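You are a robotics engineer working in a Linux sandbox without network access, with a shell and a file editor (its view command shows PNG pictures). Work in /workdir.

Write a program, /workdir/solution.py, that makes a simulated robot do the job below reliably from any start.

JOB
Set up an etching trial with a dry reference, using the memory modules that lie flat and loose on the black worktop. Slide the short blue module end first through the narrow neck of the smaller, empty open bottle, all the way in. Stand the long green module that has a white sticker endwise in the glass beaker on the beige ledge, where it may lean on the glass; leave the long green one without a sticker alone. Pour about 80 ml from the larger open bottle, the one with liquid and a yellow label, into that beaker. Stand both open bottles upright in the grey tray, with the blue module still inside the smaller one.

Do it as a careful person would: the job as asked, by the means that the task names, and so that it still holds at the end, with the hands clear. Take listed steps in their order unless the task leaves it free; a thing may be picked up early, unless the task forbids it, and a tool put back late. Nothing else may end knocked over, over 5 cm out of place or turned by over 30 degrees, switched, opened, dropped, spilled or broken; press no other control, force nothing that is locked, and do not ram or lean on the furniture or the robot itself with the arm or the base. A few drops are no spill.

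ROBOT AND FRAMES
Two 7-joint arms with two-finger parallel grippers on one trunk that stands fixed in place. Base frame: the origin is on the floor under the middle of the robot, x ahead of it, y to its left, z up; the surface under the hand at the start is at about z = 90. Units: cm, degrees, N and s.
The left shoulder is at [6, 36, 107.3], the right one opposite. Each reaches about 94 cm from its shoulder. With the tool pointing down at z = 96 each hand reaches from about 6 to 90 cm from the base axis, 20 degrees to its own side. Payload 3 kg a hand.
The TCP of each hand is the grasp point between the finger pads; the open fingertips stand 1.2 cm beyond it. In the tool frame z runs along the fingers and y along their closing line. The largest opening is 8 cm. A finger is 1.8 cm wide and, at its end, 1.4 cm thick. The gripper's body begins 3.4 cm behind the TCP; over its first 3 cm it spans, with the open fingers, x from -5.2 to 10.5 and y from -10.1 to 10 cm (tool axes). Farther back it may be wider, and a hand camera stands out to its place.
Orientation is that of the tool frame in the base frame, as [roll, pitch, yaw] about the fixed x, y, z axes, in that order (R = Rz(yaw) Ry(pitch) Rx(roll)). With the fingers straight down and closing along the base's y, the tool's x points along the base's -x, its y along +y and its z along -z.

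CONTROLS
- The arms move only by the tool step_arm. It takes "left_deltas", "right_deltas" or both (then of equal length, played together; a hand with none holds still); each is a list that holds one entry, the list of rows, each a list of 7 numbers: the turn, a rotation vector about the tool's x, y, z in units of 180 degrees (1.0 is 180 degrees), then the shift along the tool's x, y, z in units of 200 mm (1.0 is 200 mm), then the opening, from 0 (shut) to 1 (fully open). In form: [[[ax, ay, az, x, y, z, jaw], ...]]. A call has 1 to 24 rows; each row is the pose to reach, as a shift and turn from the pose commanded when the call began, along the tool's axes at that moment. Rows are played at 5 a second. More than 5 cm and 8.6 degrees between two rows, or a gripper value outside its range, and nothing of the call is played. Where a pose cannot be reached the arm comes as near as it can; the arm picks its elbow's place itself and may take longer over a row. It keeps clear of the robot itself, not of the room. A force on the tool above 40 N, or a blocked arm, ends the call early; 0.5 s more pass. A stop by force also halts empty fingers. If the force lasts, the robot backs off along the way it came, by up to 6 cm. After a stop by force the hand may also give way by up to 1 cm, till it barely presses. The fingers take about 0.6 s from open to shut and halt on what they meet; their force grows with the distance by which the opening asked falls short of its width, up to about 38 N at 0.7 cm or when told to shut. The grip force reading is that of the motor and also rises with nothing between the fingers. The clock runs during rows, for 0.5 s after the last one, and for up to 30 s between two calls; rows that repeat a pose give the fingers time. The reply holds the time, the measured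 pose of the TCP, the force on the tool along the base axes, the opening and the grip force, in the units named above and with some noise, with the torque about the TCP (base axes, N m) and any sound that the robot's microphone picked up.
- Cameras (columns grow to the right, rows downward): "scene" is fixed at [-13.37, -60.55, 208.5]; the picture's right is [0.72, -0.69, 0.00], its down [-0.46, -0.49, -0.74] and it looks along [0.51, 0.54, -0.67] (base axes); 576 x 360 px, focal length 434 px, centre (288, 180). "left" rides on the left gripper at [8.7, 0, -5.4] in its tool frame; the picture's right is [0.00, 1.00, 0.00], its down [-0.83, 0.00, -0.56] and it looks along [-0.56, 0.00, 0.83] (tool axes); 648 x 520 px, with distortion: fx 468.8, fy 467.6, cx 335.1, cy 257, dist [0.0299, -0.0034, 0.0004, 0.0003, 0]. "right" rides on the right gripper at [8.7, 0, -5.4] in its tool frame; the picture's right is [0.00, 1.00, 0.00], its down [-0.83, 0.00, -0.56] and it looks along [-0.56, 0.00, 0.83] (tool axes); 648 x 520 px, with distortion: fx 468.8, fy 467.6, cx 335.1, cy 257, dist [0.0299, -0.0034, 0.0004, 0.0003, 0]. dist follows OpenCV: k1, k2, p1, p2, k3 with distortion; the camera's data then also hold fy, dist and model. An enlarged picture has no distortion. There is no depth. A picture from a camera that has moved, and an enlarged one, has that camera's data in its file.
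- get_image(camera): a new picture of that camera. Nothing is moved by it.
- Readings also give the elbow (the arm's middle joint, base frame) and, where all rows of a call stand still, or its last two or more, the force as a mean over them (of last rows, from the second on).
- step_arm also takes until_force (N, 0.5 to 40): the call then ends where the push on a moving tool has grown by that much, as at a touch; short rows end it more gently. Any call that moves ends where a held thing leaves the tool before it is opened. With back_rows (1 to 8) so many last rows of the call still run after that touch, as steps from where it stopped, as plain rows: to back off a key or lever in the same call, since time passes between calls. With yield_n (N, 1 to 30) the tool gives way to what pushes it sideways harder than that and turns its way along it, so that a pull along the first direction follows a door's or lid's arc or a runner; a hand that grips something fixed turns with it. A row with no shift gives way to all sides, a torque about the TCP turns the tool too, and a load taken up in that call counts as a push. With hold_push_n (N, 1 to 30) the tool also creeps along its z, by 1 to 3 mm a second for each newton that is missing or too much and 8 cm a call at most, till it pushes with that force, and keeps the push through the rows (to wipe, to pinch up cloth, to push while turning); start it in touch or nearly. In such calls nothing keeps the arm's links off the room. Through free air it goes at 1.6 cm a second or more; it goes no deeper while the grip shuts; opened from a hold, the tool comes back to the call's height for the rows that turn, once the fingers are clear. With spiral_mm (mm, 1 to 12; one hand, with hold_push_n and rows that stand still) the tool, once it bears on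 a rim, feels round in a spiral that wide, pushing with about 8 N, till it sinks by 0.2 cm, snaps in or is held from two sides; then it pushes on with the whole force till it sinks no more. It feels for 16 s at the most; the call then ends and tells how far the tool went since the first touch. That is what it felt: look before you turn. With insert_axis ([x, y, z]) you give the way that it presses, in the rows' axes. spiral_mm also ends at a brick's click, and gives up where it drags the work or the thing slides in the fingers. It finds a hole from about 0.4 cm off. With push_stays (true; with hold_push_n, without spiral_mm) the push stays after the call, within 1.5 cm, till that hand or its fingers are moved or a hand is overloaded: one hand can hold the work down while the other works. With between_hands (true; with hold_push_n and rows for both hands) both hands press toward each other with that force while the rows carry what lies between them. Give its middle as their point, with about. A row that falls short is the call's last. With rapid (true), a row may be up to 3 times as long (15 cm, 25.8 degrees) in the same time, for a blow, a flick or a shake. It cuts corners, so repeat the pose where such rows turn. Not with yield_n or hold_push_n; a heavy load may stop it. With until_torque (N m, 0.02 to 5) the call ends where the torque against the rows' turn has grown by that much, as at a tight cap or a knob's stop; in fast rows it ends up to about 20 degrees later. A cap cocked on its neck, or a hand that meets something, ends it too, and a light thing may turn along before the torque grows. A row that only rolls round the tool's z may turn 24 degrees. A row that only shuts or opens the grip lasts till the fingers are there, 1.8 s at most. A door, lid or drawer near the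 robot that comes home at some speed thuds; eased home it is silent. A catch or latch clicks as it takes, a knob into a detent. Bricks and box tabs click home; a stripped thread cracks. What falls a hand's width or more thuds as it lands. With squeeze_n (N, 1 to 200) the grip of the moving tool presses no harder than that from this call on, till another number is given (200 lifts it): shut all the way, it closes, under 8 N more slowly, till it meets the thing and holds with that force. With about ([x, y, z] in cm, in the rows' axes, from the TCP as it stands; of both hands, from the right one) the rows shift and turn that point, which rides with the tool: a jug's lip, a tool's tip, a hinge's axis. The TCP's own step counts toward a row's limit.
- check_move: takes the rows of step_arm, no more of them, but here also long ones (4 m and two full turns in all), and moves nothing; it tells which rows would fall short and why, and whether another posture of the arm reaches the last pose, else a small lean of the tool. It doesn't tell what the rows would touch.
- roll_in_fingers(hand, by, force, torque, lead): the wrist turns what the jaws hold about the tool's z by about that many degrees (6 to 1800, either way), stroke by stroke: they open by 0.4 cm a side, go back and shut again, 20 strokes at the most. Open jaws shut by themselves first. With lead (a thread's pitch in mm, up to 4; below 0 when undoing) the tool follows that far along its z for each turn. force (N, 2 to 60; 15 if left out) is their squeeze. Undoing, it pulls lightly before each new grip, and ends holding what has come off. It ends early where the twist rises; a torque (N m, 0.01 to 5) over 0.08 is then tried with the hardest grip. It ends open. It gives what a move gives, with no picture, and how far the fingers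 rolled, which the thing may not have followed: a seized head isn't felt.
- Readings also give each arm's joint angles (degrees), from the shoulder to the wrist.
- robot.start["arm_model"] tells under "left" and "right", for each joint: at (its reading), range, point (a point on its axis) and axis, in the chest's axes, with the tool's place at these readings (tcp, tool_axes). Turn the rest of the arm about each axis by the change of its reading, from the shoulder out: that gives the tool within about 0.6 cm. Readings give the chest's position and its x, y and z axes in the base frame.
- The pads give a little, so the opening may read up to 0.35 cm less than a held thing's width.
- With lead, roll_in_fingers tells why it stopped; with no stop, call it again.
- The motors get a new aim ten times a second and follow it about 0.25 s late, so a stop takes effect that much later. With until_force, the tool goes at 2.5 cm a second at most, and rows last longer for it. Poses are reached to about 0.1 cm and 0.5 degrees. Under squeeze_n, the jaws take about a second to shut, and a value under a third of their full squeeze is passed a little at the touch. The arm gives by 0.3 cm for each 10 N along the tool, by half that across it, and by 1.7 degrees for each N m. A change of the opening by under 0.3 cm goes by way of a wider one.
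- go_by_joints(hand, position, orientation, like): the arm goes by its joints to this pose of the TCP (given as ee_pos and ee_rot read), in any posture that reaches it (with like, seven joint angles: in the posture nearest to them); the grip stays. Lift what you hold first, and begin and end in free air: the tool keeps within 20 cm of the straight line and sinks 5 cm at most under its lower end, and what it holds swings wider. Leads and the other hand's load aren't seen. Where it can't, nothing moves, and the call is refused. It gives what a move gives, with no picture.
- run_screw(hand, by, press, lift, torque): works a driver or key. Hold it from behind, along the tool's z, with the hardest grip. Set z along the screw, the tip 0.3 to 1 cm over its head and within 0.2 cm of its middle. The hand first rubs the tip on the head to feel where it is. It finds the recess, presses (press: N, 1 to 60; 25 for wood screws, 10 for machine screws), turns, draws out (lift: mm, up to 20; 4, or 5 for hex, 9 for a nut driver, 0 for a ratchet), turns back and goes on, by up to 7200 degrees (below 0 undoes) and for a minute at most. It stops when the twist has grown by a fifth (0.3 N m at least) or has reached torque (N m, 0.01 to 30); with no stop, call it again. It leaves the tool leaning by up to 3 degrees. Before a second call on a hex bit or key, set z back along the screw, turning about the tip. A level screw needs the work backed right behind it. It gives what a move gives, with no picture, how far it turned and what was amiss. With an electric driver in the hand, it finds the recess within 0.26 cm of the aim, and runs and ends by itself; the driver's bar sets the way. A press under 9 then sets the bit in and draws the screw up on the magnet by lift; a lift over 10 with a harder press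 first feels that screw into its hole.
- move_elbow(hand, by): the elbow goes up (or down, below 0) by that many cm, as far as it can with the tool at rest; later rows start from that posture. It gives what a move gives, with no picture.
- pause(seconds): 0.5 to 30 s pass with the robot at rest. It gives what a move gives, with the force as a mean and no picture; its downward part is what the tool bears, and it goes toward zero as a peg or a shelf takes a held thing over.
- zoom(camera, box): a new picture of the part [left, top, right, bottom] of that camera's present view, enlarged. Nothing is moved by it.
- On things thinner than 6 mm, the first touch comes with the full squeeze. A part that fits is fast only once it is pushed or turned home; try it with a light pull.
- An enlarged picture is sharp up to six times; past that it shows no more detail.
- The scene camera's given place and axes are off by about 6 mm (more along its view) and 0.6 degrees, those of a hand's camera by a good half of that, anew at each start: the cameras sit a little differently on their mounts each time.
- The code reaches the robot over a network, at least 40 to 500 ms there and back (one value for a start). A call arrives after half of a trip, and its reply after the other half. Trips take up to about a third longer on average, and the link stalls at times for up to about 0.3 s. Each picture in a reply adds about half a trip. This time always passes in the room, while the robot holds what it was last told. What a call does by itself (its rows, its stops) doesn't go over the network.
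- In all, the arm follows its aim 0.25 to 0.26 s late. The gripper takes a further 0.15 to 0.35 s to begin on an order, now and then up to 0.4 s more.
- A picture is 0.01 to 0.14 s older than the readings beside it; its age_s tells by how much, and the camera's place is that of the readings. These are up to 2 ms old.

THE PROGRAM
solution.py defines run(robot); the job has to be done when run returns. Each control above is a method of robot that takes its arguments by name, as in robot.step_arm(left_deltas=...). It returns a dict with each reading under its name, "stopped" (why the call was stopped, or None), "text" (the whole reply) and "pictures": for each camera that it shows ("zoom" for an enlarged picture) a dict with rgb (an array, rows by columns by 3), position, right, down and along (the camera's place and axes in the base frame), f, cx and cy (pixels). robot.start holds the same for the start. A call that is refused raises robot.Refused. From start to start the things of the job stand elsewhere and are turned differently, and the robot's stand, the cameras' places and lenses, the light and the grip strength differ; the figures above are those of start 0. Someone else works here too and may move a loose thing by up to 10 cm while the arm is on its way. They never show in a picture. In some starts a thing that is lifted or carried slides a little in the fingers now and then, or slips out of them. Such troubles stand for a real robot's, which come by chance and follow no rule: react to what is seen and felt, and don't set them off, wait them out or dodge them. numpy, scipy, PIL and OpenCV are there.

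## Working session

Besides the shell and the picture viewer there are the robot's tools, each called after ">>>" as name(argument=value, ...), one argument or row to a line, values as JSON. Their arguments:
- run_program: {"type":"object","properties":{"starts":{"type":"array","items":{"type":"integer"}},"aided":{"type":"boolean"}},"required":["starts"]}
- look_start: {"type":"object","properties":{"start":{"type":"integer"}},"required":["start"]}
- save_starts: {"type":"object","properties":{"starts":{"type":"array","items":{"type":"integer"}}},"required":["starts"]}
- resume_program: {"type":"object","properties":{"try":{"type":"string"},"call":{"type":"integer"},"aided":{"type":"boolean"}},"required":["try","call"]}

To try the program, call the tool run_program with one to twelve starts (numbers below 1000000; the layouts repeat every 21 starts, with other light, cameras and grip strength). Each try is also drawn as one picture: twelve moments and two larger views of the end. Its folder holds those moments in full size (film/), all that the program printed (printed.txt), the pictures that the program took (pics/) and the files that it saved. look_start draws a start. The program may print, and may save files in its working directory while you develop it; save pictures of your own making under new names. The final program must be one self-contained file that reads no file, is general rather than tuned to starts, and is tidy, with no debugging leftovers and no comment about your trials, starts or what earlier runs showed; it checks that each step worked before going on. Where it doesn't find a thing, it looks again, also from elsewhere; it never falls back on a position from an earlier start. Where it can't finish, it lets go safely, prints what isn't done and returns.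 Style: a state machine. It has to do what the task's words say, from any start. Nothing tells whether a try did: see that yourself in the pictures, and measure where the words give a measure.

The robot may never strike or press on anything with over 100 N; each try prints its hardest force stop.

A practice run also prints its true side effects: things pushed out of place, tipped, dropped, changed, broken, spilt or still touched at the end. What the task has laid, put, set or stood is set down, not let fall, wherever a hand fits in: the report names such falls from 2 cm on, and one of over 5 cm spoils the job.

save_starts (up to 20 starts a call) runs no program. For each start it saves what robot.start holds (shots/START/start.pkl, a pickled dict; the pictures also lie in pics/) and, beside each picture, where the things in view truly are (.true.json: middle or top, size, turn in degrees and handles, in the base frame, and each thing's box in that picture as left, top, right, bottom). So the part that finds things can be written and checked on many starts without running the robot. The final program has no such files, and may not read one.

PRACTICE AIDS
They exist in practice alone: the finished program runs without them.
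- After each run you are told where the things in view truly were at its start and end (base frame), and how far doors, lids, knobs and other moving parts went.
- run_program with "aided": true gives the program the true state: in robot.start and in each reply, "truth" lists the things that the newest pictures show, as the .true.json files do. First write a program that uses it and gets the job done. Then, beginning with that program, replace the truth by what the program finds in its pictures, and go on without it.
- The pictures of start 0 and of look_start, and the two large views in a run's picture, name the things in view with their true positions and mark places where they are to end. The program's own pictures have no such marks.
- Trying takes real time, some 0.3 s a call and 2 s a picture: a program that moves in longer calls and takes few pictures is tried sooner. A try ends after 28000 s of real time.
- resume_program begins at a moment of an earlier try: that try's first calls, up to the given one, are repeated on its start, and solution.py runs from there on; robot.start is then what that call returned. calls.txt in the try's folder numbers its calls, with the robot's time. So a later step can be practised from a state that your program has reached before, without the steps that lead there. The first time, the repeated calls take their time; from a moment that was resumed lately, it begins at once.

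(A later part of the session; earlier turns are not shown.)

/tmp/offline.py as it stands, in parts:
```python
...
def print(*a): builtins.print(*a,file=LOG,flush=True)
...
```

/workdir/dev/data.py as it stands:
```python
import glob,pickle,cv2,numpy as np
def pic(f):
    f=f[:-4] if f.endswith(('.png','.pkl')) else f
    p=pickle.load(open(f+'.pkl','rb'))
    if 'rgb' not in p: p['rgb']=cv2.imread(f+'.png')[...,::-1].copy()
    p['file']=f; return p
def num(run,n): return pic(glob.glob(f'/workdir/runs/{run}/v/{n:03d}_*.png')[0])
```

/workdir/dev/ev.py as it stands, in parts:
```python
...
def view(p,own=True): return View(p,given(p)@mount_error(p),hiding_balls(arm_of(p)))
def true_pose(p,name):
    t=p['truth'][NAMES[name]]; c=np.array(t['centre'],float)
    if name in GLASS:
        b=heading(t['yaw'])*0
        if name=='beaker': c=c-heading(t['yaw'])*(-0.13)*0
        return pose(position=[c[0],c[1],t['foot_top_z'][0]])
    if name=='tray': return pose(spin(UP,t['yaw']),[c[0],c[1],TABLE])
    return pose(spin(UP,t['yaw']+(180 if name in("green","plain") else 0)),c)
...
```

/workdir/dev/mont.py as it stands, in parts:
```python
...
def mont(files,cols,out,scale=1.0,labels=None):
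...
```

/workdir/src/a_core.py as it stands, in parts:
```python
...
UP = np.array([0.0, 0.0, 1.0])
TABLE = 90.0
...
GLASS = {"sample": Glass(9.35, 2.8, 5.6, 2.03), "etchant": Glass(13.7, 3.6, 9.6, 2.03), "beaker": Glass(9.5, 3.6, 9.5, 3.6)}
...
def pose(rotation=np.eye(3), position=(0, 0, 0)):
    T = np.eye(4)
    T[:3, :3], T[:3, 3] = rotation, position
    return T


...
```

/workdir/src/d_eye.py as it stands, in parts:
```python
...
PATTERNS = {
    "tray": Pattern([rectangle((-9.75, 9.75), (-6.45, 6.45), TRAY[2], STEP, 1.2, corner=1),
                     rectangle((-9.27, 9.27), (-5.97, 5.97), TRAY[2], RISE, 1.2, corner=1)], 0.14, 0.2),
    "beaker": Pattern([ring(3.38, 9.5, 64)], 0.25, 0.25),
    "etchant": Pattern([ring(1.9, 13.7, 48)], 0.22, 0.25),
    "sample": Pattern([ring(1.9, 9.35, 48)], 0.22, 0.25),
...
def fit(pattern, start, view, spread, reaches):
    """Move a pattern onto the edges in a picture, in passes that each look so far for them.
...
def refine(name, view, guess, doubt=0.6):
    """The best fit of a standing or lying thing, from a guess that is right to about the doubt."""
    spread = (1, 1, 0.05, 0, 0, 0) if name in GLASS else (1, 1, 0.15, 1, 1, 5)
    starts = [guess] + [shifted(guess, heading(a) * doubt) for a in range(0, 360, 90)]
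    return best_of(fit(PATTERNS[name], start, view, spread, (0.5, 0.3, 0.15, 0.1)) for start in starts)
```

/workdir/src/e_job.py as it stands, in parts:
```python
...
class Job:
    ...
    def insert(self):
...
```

>>> run_program(
  starts=[2,5,11,13,14,15,17,20],
  aided=true,
)

```text
start 2: the program ran to its end; ended at 21 s after 15 calls; force stops 0; side effects: none; picture: runs/014_start2/film.png
truly, at the start (base frame, cm): laptop memory module middle [58.6, -10.7, 90.5], turned 72.0 degrees; sample bottle top [46.9, -25.5, 90.4], turned 133.0 degrees; column stand middle [88.9, 16.9, 118.0], turned -90.0 degrees; memory module middle [60.1, -9.0, 90.2], turned -99.0 degrees; beaker top [40.2, 11.9, 90.4], turned -53.0 degrees; etchant bottle middle [27.1, 19.3, 96.8], turned 92.0 degrees; lab beaker middle [40.1, 12.0, 94.7], turned -53.0 degrees; laptop tray middle [29.4, -22.8, 91.6], turned 60.0 degrees; sample bottle middle [46.9, -25.5, 94.7], turned 133.0 degrees; luer socket middle [72.1, 0.2, 114.5], turned -91.0 degrees; luer collar middle [72.1, 0.5, 113.6], turned -91.0 degrees; pump plug middle [45.7, -52.7, 107.0], turned -90.0 degrees; thick silicone tubing middle [72.7, 2.4, 108.7]; thin PTFE tubing middle [74.5, -6.9, 115.4]; luer collar middle [71.8, 0.9, 105.6], turned -84.0 degrees; luer socket middle [71.3, 0.7, 104.8], turned -84.0 degrees
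truly, at the end (base frame, cm): laptop memory module middle [58.6, -10.7, 90.5], turned 72.0 degrees; sample bottle top [46.9, -25.5, 90.4], turned 133.0 degrees; column stand middle [88.9, 16.9, 118.0], turned -90.0 degrees; memory module middle [60.1, -9.0, 90.2], turned -99.0 degrees; beaker top [40.2, 11.9, 90.4], turned -53.0 degrees; etchant bottle middle [27.1, 19.3, 96.8], turned 92.0 degrees; lab beaker middle [40.1, 12.0, 94.7], turned -53.0 degrees; laptop tray middle [29.4, -22.8, 91.6], turned 60.0 degrees; sample bottle middle [46.9, -25.5, 94.7], turned 133.0 degrees; pump plug middle [45.7, -52.7, 107.0], turned -90.0 degrees; pump speed dial middle [79.1, -15.5, 108.0], turned to 129.6 degrees (shut 0.0, open 270.0); thin PTFE tubing middle [79.6, 11.3, 116.0]
truly, parts that move: pump speed dial turns from 0 (shut) to 270 (open) degrees: 129.6 at the start, 129.6 to 129.6 on the way, 129.6 at the end; white tube clamp turns from 0 (shut) to 60 (open) degrees: -0 at the start, -0 to -0 on the way, -0 at the end; run key slides from 0 (shut) to 2 (open) mm: -0 at the start, -0 to -0 on the way, -0 at the end

start 5: the program ran to its end; ended at 21 s after 18 calls; force stops 0; side effects: none; picture: runs/014_start5/film.png
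truly, at the start (base frame, cm): laptop memory module middle [63.6, -0.7, 90.5], turned 72.0 degrees; column stand middle [93.9, 26.9, 118.0], turned -90.0 degrees; memory module middle [65.1, 1.0, 90.2], turned -99.0 degrees; etchant bottle middle [39.5, 36.6, 96.8], turned -114.0 degrees; lab beaker middle [50.0, 7.7, 94.7], turned -131.0 degrees; laptop tray middle [35.2, 15.9, 91.6], turned -86.0 degrees; sample bottle middle [37.8, -15.8, 94.7], turned -35.0 degrees; bluish PTFE tubing middle [76.9, 31.5, 105.7]; luer collar middle [79.6, 29.6, 108.0], turned -150.0 degrees; white vent plug middle [75.0, 30.0, 101.4], turned -90.0 degrees; luer socket middle [80.1, 28.7, 108.1], turned -150.0 degrees; white vent plug middle [75.8, 24.8, 103.4], turned -90.0 degrees; blue ported cap middle [76.4, 30.0, 96.6], turned -90.0 degrees; memory module middle [68.8, 29.0, 93.3], turned -116.0 degrees; blue ported cap middle [76.7, 24.1, 97.6], turned -90.0 degrees; memory module middle [67.9, 32.1, 91.9], turned -116.0 degrees
truly, at the end (base frame, cm): laptop memory module middle [63.6, -0.7, 90.5], turned 72.0 degrees; sample bottle top [37.8, -15.8, 90.4], turned -35.0 degrees; column stand middle [93.9, 26.9, 118.0], turned -90.0 degrees; memory module middle [65.1, 1.0, 90.2], turned -99.0 degrees; etchant bottle middle [39.5, 36.6, 96.8], turned -114.0 degrees; lab beaker middle [50.0, 7.7, 94.7], turned -131.0 degrees; laptop tray middle [35.2, 15.9, 91.6], turned -86.0 degrees; sample bottle middle [37.8, -15.8, 94.7], turned -35.0 degrees; blue ported cap middle [76.7, 24.1, 97.6], turned -90.0 degrees; pump plug middle [50.7, -42.7, 107.0], turned -90.0 degrees; blue ported cap middle [76.4, 30.0, 96.6], turned -90.0 degrees; memory module middle [68.8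, 29.0, 93.3], turned -116.0 degrees
truly, parts that move: pump speed dial turns from 0 (shut) to 270 (open) degrees: 129.6 at the start, 129.6 to 129.6 on the way, 129.6 at the end; pump power switch turns from -14 (shut) to 14 (open) degrees: 14 at the start, 14 to 14 on the way, 14 at the end; max key slides from 0 (shut) to 2 (open) mm: -0 at the start, -0 to -0 on the way, -0 at the end

start 11: the program ran to its end; ended at 19 s after 16 calls; force stops 0; side effects: none; picture: runs/014_start11/film.png
truly, at the start (base frame, cm): laptop memory module middle [58.6, -0.7, 90.5], turned 72.0 degrees; sample bottle top [44.0, 5.7, 90.4], turned 113.0 degrees; column stand middle [88.9, 26.9, 118.0], turned -90.0 degrees; memory module middle [60.1, 1.0, 90.2], turned -99.0 degrees; beaker top [47.1, 23.7, 90.4], turned 168.0 degrees; etchant bottle middle [37.3, 25.7, 96.8], turned 90.0 degrees; lab beaker middle [47.3, 23.7, 94.7], turned 168.0 degrees; laptop tray middle [27.9, 2.8, 91.6], turned 100.0 degrees; sample bottle middle [44.0, 5.7, 94.7], turned 113.0 degrees; thin PTFE tubing middle [74.5, 3.1, 115.4]; luer socket middle [75.7, -4.1, 110.2], turned -86.0 degrees; luer collar middle [75.6, -4.6, 109.2], turned -86.0 degrees; bluish PTFE tubing middle [71.9, 31.5, 105.7]; luer collar middle [74.6, 29.6, 108.0], turned -150.0 degrees; luer socket middle [75.1, 28.7, 108.1], turned -150.0 degrees; white vent plug middle [70.8, 24.8, 103.4], turned -90.0 degrees
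truly, at the end (base frame, cm): laptop memory module middle [58.6, -0.7, 90.5], turned 72.0 degrees; sample bottle top [44.0, 5.7, 90.4], turned 113.0 degrees; column stand middle [88.9, 26.9, 118.0], turned -90.0 degrees; memory module middle [60.1, 1.0, 90.2], turned -99.0 degrees; beaker top [47.1, 23.7, 90.4], turned 168.0 degrees; etchant bottle middle [37.3, 25.7, 96.8], turned 90.0 degrees; lab beaker middle [47.3, 23.7, 94.7], turned 168.0 degrees; laptop tray middle [27.9, 2.8, 91.6], turned 100.0 degrees; sample bottle middle [44.0, 5.7, 94.7], turned 113.0 degrees; pump plug middle [45.7, -42.7, 107.0], turned -90.0 degrees; thin PTFE tubing middle [79.6, 21.3, 116.0]; luer collar middle [75.4, 16.2, 107.8], turned -145.0 degrees; blue ported cap middle [71.6, 24.2, 97.6], turned -90.0 degrees; thin PTFE tubing middle [83.8, 27.1, 117.0]; blue ported cap middle [71.3, 30.0, 96.6], turned -90.0 degrees; memory module middle [63.8, 29.1, 93.3], turned -116.0 degrees
truly, parts that move: pump speed dial turns from 0 (shut) to 270 (open) degrees: 129.6 at the start, 129.6 to 129.6 on the way, 129.6 at the end

start 13: the program ran to its end; ended at 21 s after 16 calls; force stops 0; side effects: none; picture: runs/014_start13/film.png
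truly, at the start (base frame, cm): laptop memory module middle [63.6, -5.7, 90.5], turned 72.0 degrees; sample bottle top [43.5, -27.3, 90.4], turned 23.0 degrees; column stand middle [93.9, 21.9, 118.0], turned -90.0 degrees; memory module middle [65.1, -4.0, 90.2], turned -99.0 degrees; beaker top [51.0, 12.1, 90.4], turned 102.0 degrees; etchant bottle middle [48.8, 24.3, 96.8], turned -142.0 degrees; lab beaker middle [51.0, 11.9, 94.7], turned 102.0 degrees; laptop tray middle [34.8, 1.8, 91.6], turned 71.0 degrees; sample bottle middle [43.5, -27.3, 94.7], turned 23.0 degrees; luer socket middle [77.1, 5.3, 114.5], turned -91.0 degrees; luer collar middle [77.1, 5.5, 113.6], turned -91.0 degrees; thin PTFE tubing middle [84.6, 16.3, 116.0]; bluish PTFE tubing middle [76.9, 26.5, 105.7]; thick silicone tubing middle [77.7, 7.4, 108.7]; luer collar middle [79.6, 24.6, 108.0], turned -150.0 degrees; bluish PTFE tubing middle [77.9, 16.7, 105.7]
truly, at the end (base frame, cm): laptop memory module middle [63.6, -5.7, 90.5], turned 72.0 degrees; sample bottle top [43.5, -27.3, 90.4], turned 23.0 degrees; column stand middle [93.9, 21.9, 118.0], turned -90.0 degrees; memory module middle [65.1, -4.0, 90.2], turned -99.0 degrees; beaker top [51.0, 12.1, 90.4], turned 102.0 degrees; etchant bottle middle [48.8, 24.3, 96.8], turned -142.0 degrees; lab beaker middle [51.0, 11.9, 94.7], turned 102.0 degrees; laptop tray middle [34.8, 1.8, 91.6], turned 71.0 degrees; sample bottle middle [43.5, -27.3, 94.7], turned 23.0 degrees; pump plug middle [50.7, -47.7, 107.0], turned -90.0 degrees; thin PTFE tubing middle [84.6, 16.3, 116.0]
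truly, parts that move: pump speed dial turns from 0 (shut) to 270 (open) degrees: 129.6 at the start, 129.6 to 129.6 on the way, 129.6 at the end; pump power switch turns from -14 (shut) to 14 (open) degrees: 14 at the start, 14 to 14 on the way, 14 at the end

start 14: the program ran to its end; ended at 22 s after 18 calls; force stops 0; side effects: none; picture: runs/014_start14/film.png
truly, at the start (base frame, cm): laptop memory module middle [68.6, -5.7, 90.5], turned 72.0 degrees; column stand middle [98.9, 21.9, 118.0], turned -90.0 degrees; memory module middle [70.1, -4.0, 90.2], turned -99.0 degrees; beaker top [57.7, 13.1, 90.4], turned 65.0 degrees; etchant bottle middle [36.0, 30.1, 96.8], turned 164.0 degrees; lab beaker middle [57.6, 12.9, 94.7], turned 65.0 degrees; laptop tray middle [42.1, 10.3, 91.6], turned 93.0 degrees; sample bottle middle [43.3, -9.1, 94.7], turned 111.0 degrees; bluish PTFE tubing middle [81.9, 26.5, 105.7]; white vent plug middle [80.0, 24.9, 101.4], turned -90.0 degrees; luer collar middle [84.6, 24.6, 108.0], turned -150.0 degrees; luer socket middle [85.1, 23.7, 108.1], turned -150.0 degrees; white vent plug middle [80.8, 19.8, 103.4], turned -90.0 degrees; memory module middle [72.9, 27.1, 91.9], turned -116.0 degrees; memory module middle [73.8, 24.0, 93.3], turned -116.0 degrees; blue ported cap middle [81.4, 25.0, 96.6], turned -90.0 degrees
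truly, at the end (base frame, cm): laptop memory module middle [68.6, -5.7, 90.5], turned 72.0 degrees; sample bottle top [43.3, -9.1, 90.4], turned 111.0 degrees; column stand middle [98.9, 21.9, 118.0], turned -90.0 degrees; memory module middle [70.1, -4.0, 90.2], turned -99.0 degrees; beaker top [57.7, 13.1, 90.4], turned 65.0 degrees; etchant bottle middle [36.0, 30.1, 96.8], turned 164.0 degrees; lab beaker middle [57.6, 12.9, 94.7], turned 65.0 degrees; laptop tray middle [42.1, 10.3, 91.6], turned 93.0 degrees; sample bottle middle [43.3, -9.1, 94.7], turned 111.0 degrees; pump plug middle [55.7, -47.7, 107.0], turned -90.0 degrees

start 15: the program ran to its end; ended at 23 s after 19 calls; force stops 0; side effects: none; picture: runs/014_start15/film.png
truly, at the start (base frame, cm): laptop memory module middle [63.6, -10.7, 90.5], turned 72.0 degrees; column stand middle [93.9, 16.9, 118.0], turned -90.0 degrees; memory module middle [65.1, -9.0, 90.2], turned -99.0 degrees; etchant bottle middle [52.7, 19.5, 96.8], turned 113.0 degrees; lab beaker middle [48.1, -5.9, 94.7], turned -124.0 degrees; laptop tray middle [33.5, -15.9, 91.6], turned 82.0 degrees; sample bottle middle [44.5, -31.9, 94.7], turned -33.0 degrees; pump plug middle [50.7, -52.7, 107.0], turned -90.0 degrees; thick silicone tubing middle [77.7, 2.4, 108.7]; luer collar middle [76.8, 1.0, 105.6], turned -84.0 degrees; luer socket middle [76.3, 0.8, 104.8], turned -84.0 degrees; white vent plug middle [75.8, 14.8, 103.4], turned -90.0 degrees; bluish PTFE tubing middle [77.9, 11.7, 105.7]; luer socket middle [79.5, 9.4, 107.0], turned -145.0 degrees; luer collar middle [80.4, 6.2, 107.8], turned -145.0 degrees; thin PTFE tubing middle [79.5, -6.9, 115.4]
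truly, at the end (base frame, cm): laptop memory module middle [63.6, -10.7, 90.5], turned 72.0 degrees; sample bottle top [44.5, -31.9, 90.4], turned -33.0 degrees; column stand middle [93.9, 16.9, 118.0], turned -90.0 degrees; memory module middle [65.1, -9.0, 90.2], turned -99.0 degrees; etchant bottle middle [52.7, 19.5, 96.8], turned 113.0 degrees; lab beaker middle [48.1, -5.9, 94.7], turned -124.0 degrees; laptop tray middle [33.5, -15.9, 91.6], turned 82.0 degrees; sample bottle middle [44.5, -31.9, 94.7], turned -33.0 degrees; pump plug middle [50.7, -52.7, 107.0], turned -90.0 degrees; pump speed dial middle [84.1, -15.5, 108.0], turned to 129.6 degrees (shut 0.0, open 270.0)
truly, parts that move: pump power switch turns from -14 (shut) to 14 (open) degrees: 14 at the start, 14 to 14 on the way, 14 at the end; max key slides from 0 (shut) to 2 (open) mm: -0 at the start, -0 to -0 on the way, -0 at the end; zero key slides from 0 (shut) to 2 (open) mm: -0 at the start, -0 to -0 on the way, -0 at the end; pump speed dial turns from 0 (shut) to 270 (open) degrees: 129.6 at the start, 129.6 to 129.6 on the way, 129.6 at the end

start 17: the program ran to its end; ended at 27 s after 16 calls; force stops 0; side effects: none; picture: runs/014_start17/film.png
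truly, at the start (base frame, cm): laptop memory module middle [63.6, -0.7, 90.5], turned 72.0 degrees; sample bottle top [54.0, -26.2, 90.4], turned -106.0 degrees; column stand middle [93.9, 26.9, 118.0], turned -90.0 degrees; memory module middle [65.1, 1.0, 90.2], turned -99.0 degrees; beaker top [54.5, 35.4, 90.4], turned -134.0 degrees; etchant bottle middle [43.7, 28.7, 96.8], turned 170.0 degrees; lab beaker middle [54.6, 35.5, 94.7], turned -134.0 degrees; laptop tray middle [35.2, 6.9, 91.6], turned 17.0 degrees; sample bottle middle [54.0, -26.2, 94.7], turned -106.0 degrees; luer socket middle [80.7, -4.1, 110.2], turned -86.0 degrees; luer collar middle [80.6, -4.7, 109.2], turned -86.0 degrees; thin PTFE tubing middle [79.5, 3.1, 115.4]; thick silicone tubing middle [79.6, -8.0, 102.3]; pump plug middle [50.7, -42.7, 107.0], turned -90.0 degrees; pump speed dial middle [84.1, -5.5, 108.0], turned to 129.6 degrees (shut 0.0, open 270.0); pump power switch middle [83.5, -5.7, 104.7], turned to 14.0 degrees (shut -14.0, open 14.0)
truly, at the end (base frame, cm): laptop memory module middle [63.6, -0.7, 90.5], turned 72.0 degrees; sample bottle top [54.0, -26.2, 90.4], turned -106.0 degrees; column stand middle [93.9, 26.9, 118.0], turned -90.0 degrees; memory module middle [65.1, 1.0, 90.2], turned -99.0 degrees; beaker top [54.5, 35.4, 90.4], turned -134.0 degrees; etchant bottle middle [43.7, 28.7, 96.8], turned 170.0 degrees; lab beaker middle [54.6, 35.5, 94.7], turned -134.0 degrees; laptop tray middle [35.2, 6.9, 91.6], turned 17.0 degrees; sample bottle middle [54.0, -26.2, 94.7], turned -106.0 degrees; thin PTFE tubing middle [84.6, 21.3, 116.0]; luer collar middle [80.4, 16.1, 107.8], turned -145.0 degrees; blue ported cap middle [76.7, 24.1, 97.6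], turned -90.0 degrees; pump plug middle [50.7, -42.7, 107.0], turned -90.0 degrees; thin PTFE tubing middle [88.8, 27.0, 117.0]; blue ported cap middle [76.4, 30.0, 96.6], turned -90.0 degrees; memory module middle [68.8, 29.0, 93.3], turned -116.0 degrees
truly, parts that move: pump speed dial turns from 0 (shut) to 270 (open) degrees: 129.6 at the start, 129.6 to 129.6 on the way, 129.6 at the end; pump power switch turns from -14 (shut) to 14 (open) degrees: 14 at the start, 14 to 14 on the way, 14 at the end

start 20: the program ran to its end; ended at 15 s after 15 calls; force stops 0; side effects: none; picture: runs/014_start20/film.png
truly, at the start (base frame, cm): laptop memory module middle [58.6, -10.7, 90.5], turned 72.0 degrees; sample bottle top [42.4, -30.0, 90.4], turned 13.0 degrees; column stand middle [88.9, 16.9, 118.0], turned -90.0 degrees; memory module middle [60.1, -9.0, 90.2], turned -99.0 degrees; beaker top [45.8, 8.9, 90.4], turned 147.0 degrees; etchant bottle middle [27.1, 28.7, 96.8], turned 129.0 degrees; lab beaker middle [45.9, 8.8, 94.7], turned 147.0 degrees; laptop tray middle [29.5, -1.7, 91.6], turned -98.0 degrees; sample bottle middle [42.4, -30.0, 94.7], turned 13.0 degrees; white vent plug middle [70.8, 14.8, 103.4], turned -90.0 degrees; bluish PTFE tubing middle [72.9, 11.7, 105.7]; bluish PTFE tubing middle [71.9, 21.5, 105.7]; thick silicone tubing middle [72.7, 2.4, 108.7]; luer collar middle [74.6, 19.6, 108.0], turned -150.0 degrees; luer socket middle [74.5, 9.4, 107.0], turned -145.0 degrees; white vent plug middle [70.0, 20.0, 101.4], turned -90.0 degrees
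truly, at the end (base frame, cm): laptop memory module middle [58.6, -10.7, 90.5], turned 72.0 degrees; sample bottle top [42.4, -30.0, 90.4], turned 13.0 degrees; column stand middle [88.9, 16.9, 118.0], turned -90.0 degrees; memory module middle [60.1, -9.0, 90.2], turned -99.0 degrees; beaker top [45.8, 8.9, 90.4], turned 147.0 degrees; etchant bottle middle [27.1, 28.7, 96.8], turned 129.0 degrees; lab beaker middle [45.9, 8.8, 94.7], turned 147.0 degrees; laptop tray middle [29.5, -1.7, 91.6], turned -98.0 degrees; sample bottle middle [42.4, -30.0, 94.7], turned 13.0 degrees; pump plug middle [45.7, -52.7, 107.0], turned -90.0 degrees; thin PTFE tubing middle [79.6, 11.3, 116.0]
truly, parts that move: pump speed dial turns from 0 (shut) to 270 (open) degrees: 129.6 at the start, 129.6 to 129.6 on the way, 129.6 at the end; pump power switch turns from -14 (shut) to 14 (open) degrees: 14 at the start, 14 to 14 on the way, 14 at the end
```

```bash
cd /workdir; ls -d runs/014*; grep -h "END\|POST\|Error\|corner" runs/014*/log.txt; cat runs/014_start2/log.txt
```

```text
runs/014_start11
runs/014_start13
runs/014_start14
runs/014_start15
runs/014_start17
runs/014_start2
runs/014_start20
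runs/014_start5
corner [ 53.5  -38.25]
END real 65
corner [ 58.5 -43. ]
END real 60
corner [ 63.5  -43.25]
END real 68
corner [ 58.75 -47.88]
END real 74
corner [ 58.62 -38.25]
END real 64
corner [ 53.38 -47.88]
END real 63
corner [ 53.5  -47.88]
END real 58
corner [ 58.5  -38.25]
END real 74
  1 get_image left
  2 get_image right
corner [ 53.38 -47.88]
  3 go_b l  t 3.4  [38.5, 18.13, 133.28] F [0.3, -0.5, 0.2] open 8.0 q [16, -12, 5, 91, 13, 126, 25] 
  4 get_image left
  5 go_b r  t 6.4  [45.29, -29.65, 129.33] F [0.5, -0.4, 0.3] open 7.99 q [-36, -21, 36, 101, 8, 111, 1] 
  6 go_b r  t 8.6  [43.48, -25.9, 132.69] F [0.0, 0.2, -0.8] open 7.99 q [-76, -15, 73, 81, 16, 137, 1] 
  7 get_image right
  8 zoom left
  9 zoom left
  10 zoom left
  11 zoom left
  12 zoom left
  13 zoom right
  14 zoom right
  15 zoom right
END real 63
```

```bash
cd /workdir; cat > /tmp/z.py <<'E'
import sys; sys.path.insert(0,'dev')
from ev import *
ims=[];labs=[]
for f in sorted(glob.glob('runs/014*/v/*_z[es]*.png'))+sorted(glob.glob('runs/014*/v/*_zbe*.png')):
    p=pic(f); v=view(p); ray=v.camera[:3,:3]@np.r_[(np.array([324,260])-v.centre)/v.focal,1]; out=[]; what='none'
    for name in ('beaker','etchant','sample'):
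        h=GLASS[name].height; P=v.position+ray*(TABLE+h-v.position[2])/ray[2]
        if np.linalg.norm((true_pose(p,name)[:3,3]-P)[:2])<1: what=name
        m=refine(name,v,pose(position=P-UP*h))
        m2=fit(PATTERNS[name],m.pose,v,(1,1,4,0,0,0),(.3,.2,.15,.1))
        out.append('%s %.2f %.2f z%+.1f'%(name[:2],m.score,m2.score,m2.pose[2,3]-TABLE)+('[%.2f]'%np.linalg.norm((m.pose-true_pose(p,name))[:2,3]) if what==name else ''))
    ims.append(cv2.resize(p['rgb'][60:460,124:524,::-1],(230,230),interpolation=cv2.INTER_AREA)); labs.append('%d %s'%(len(ims),what[:4]))
    print(len(ims),what[:4],' | '.join(out))
mont(ims,8,'viz/a.png',1,labs)
E
OMP_NUM_THREADS=1 timeout 550 python -u /tmp/z.py | sort -k2,2 -k1,1n
```

```text
31 beak be 0.81 0.81 z-0.4[0.35] | et 0.46 0.79 z-2.0 | sa 0.69 0.88 z+1.8
32 beak be 0.84 0.81 z-0.1[0.48] | et 0.26 0.27 z+0.5 | sa 0.05 0.06 z+0.0
33 beak be 0.84 0.84 z-0.1[0.37] | et 0.07 0.33 z-0.3 | sa 0.05 0.05 z-0.9
35 beak be 0.91 0.91 z+0.3[0.25] | et 0.10 0.10 z+0.1 | sa 0.12 0.12 z-0.4
36 beak be 0.77 0.87 z+0.2[0.24] | et 0.26 0.27 z+1.8 | sa 0.11 0.11 z-0.4
37 beak be 0.77 0.78 z-0.1[0.14] | et 0.29 0.31 z+1.6 | sa 0.09 0.09 z-0.0
38 beak be 0.93 0.91 z-0.6[0.06] | et 0.08 0.17 z+2.2 | sa 0.56 0.88 z+2.4
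39 beak be 0.81 0.76 z-0.4[0.33] | et 0.24 0.24 z-0.1 | sa 0.04 0.08 z-0.9
40 beak be 0.91 0.91 z+0.3[0.11] | et 0.22 0.21 z+2.5 | sa 0.10 0.08 z+0.5
41 beak be 0.76 0.87 z+0.5[0.17] | et 0.28 0.30 z-0.2 | sa 0.09 0.09 z+0.1
1 etch be 0.21 0.25 z+1.7 | et 0.77 0.84 z-0.8[0.01] | sa 0.46 0.84 z+3.5
6 etch be 0.38 0.43 z+0.7 | et 0.85 0.85 z+0.4[0.56] | sa 0.61 0.67 z-1.6
11 etch be 0.16 0.16 z-0.5 | et 0.99 0.99 z-0.1[0.26] | sa 0.54 0.99 z+4.2
15 etch be 0.41 0.43 z-0.9 | et 0.76 0.92 z-1.0[0.09] | sa 0.51 0.92 z+3.4
18 etch be 0.21 0.23 z+0.8 | et 0.83 0.95 z-1.6[0.16] | sa 0.50 0.96 z+2.8
22 etch be 0.26 0.26 z-0.2 | et 0.85 0.93 z-0.6[0.03] | sa 0.48 0.93 z+3.7
24 etch be 0.16 0.16 z-0.3 | et 0.94 0.94 z-0.3[0.02] | sa 0.47 0.94 z+4.1
27 etch be 0.49 0.52 z+0.5 | et 0.90 0.90 z-0.2[0.07] | sa 0.46 0.90 z+4.1
2 none be 0.51 0.81 z-0.4 | et 0.59 0.82 z-2.0 | sa 0.71 0.88 z+1.8
4 none be 0.20 0.19 z-0.5 | et 0.64 0.68 z-0.4 | sa 0.53 0.55 z-1.0
7 none be 0.16 0.16 z+0.3 | et 0.58 0.60 z-0.6 | sa 0.30 0.60 z+3.7
8 none be 0.06 0.05 z+0.0 | et 0.06 0.06 z-0.6 | sa 0.06 0.06 z-0.4
10 none be 0.09 0.09 z-0.6 | et 0.76 0.76 z-0.0 | sa 0.53 0.69 z+3.6
12 none be 0.19 0.17 z-0.1 | et 0.73 0.75 z-1.2 | sa 0.65 0.81 z+2.7
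14 none be 0.09 0.09 z+0.8 | et 0.88 0.88 z+0.2 | sa 0.52 0.88 z+4.5
16 none be 0.12 0.12 z+0.2 | et 0.71 0.90 z-1.2 | sa 0.46 0.90 z+3.2
19 none be 0.15 0.15 z-0.3 | et 0.49 0.56 z-0.7 | sa 0.35 0.56 z+3.7
21 none be 0.12 0.90 z-0.6 | et 0.71 0.89 z-1.8 | sa 0.62 0.88 z+2.5
25 none be 0.16 0.16 z+0.2 | et 0.62 0.62 z-0.1 | sa 0.31 0.62 z+4.2
26 none be 0.17 0.15 z-0.8 | et 0.45 0.46 z+0.7 | sa 0.69 0.77 z+1.4
28 none be 0.11 0.13 z-0.9 | et 0.64 0.87 z-1.3 | sa 0.55 0.87 z+3.0
29 none be 0.09 0.11 z+1.8 | et 0.92 0.91 z+0.5 | sa 0.43 0.91 z+4.8
34 none be 0.16 0.21 z+2.1 | et 0.34 0.31 z+1.2 | sa 0.32 0.30 z-0.0
3 samp be 0.14 0.16 z-1.5 | et 0.66 0.67 z-0.4 | sa 0.93 0.92 z+0.1[0.08]
5 samp be 0.12 0.14 z-0.8 | et 0.39 0.86 z-4.1 | sa 0.86 0.86 z+0.2[0.10]
9 samp be 0.15 0.18 z-2.0 | et 0.56 0.64 z+1.7 | sa 0.85 0.85 z+0.4[0.16]
13 samp be 0.19 0.24 z-3.4 | et 0.57 0.58 z+1.8 | sa 0.98 0.98 z+0.2[0.14]
17 samp be 0.14 0.14 z-0.3 | et 0.53 0.55 z+0.8 | sa 0.61 0.60 z+0.3[0.61]
20 samp be 0.21 0.24 z-0.2 | et 0.68 0.68 z-0.6 | sa 0.55 0.66 z+3.1[0.78]
23 samp be 0.13 0.12 z+1.1 | et 0.54 0.62 z-1.2 | sa 0.63 0.73 z+2.0[0.61]
30 samp be 0.16 0.18 z-1.4 | et 0.57 0.64 z+2.7 | sa 0.85 0.85 z+0.4[0.09]
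```

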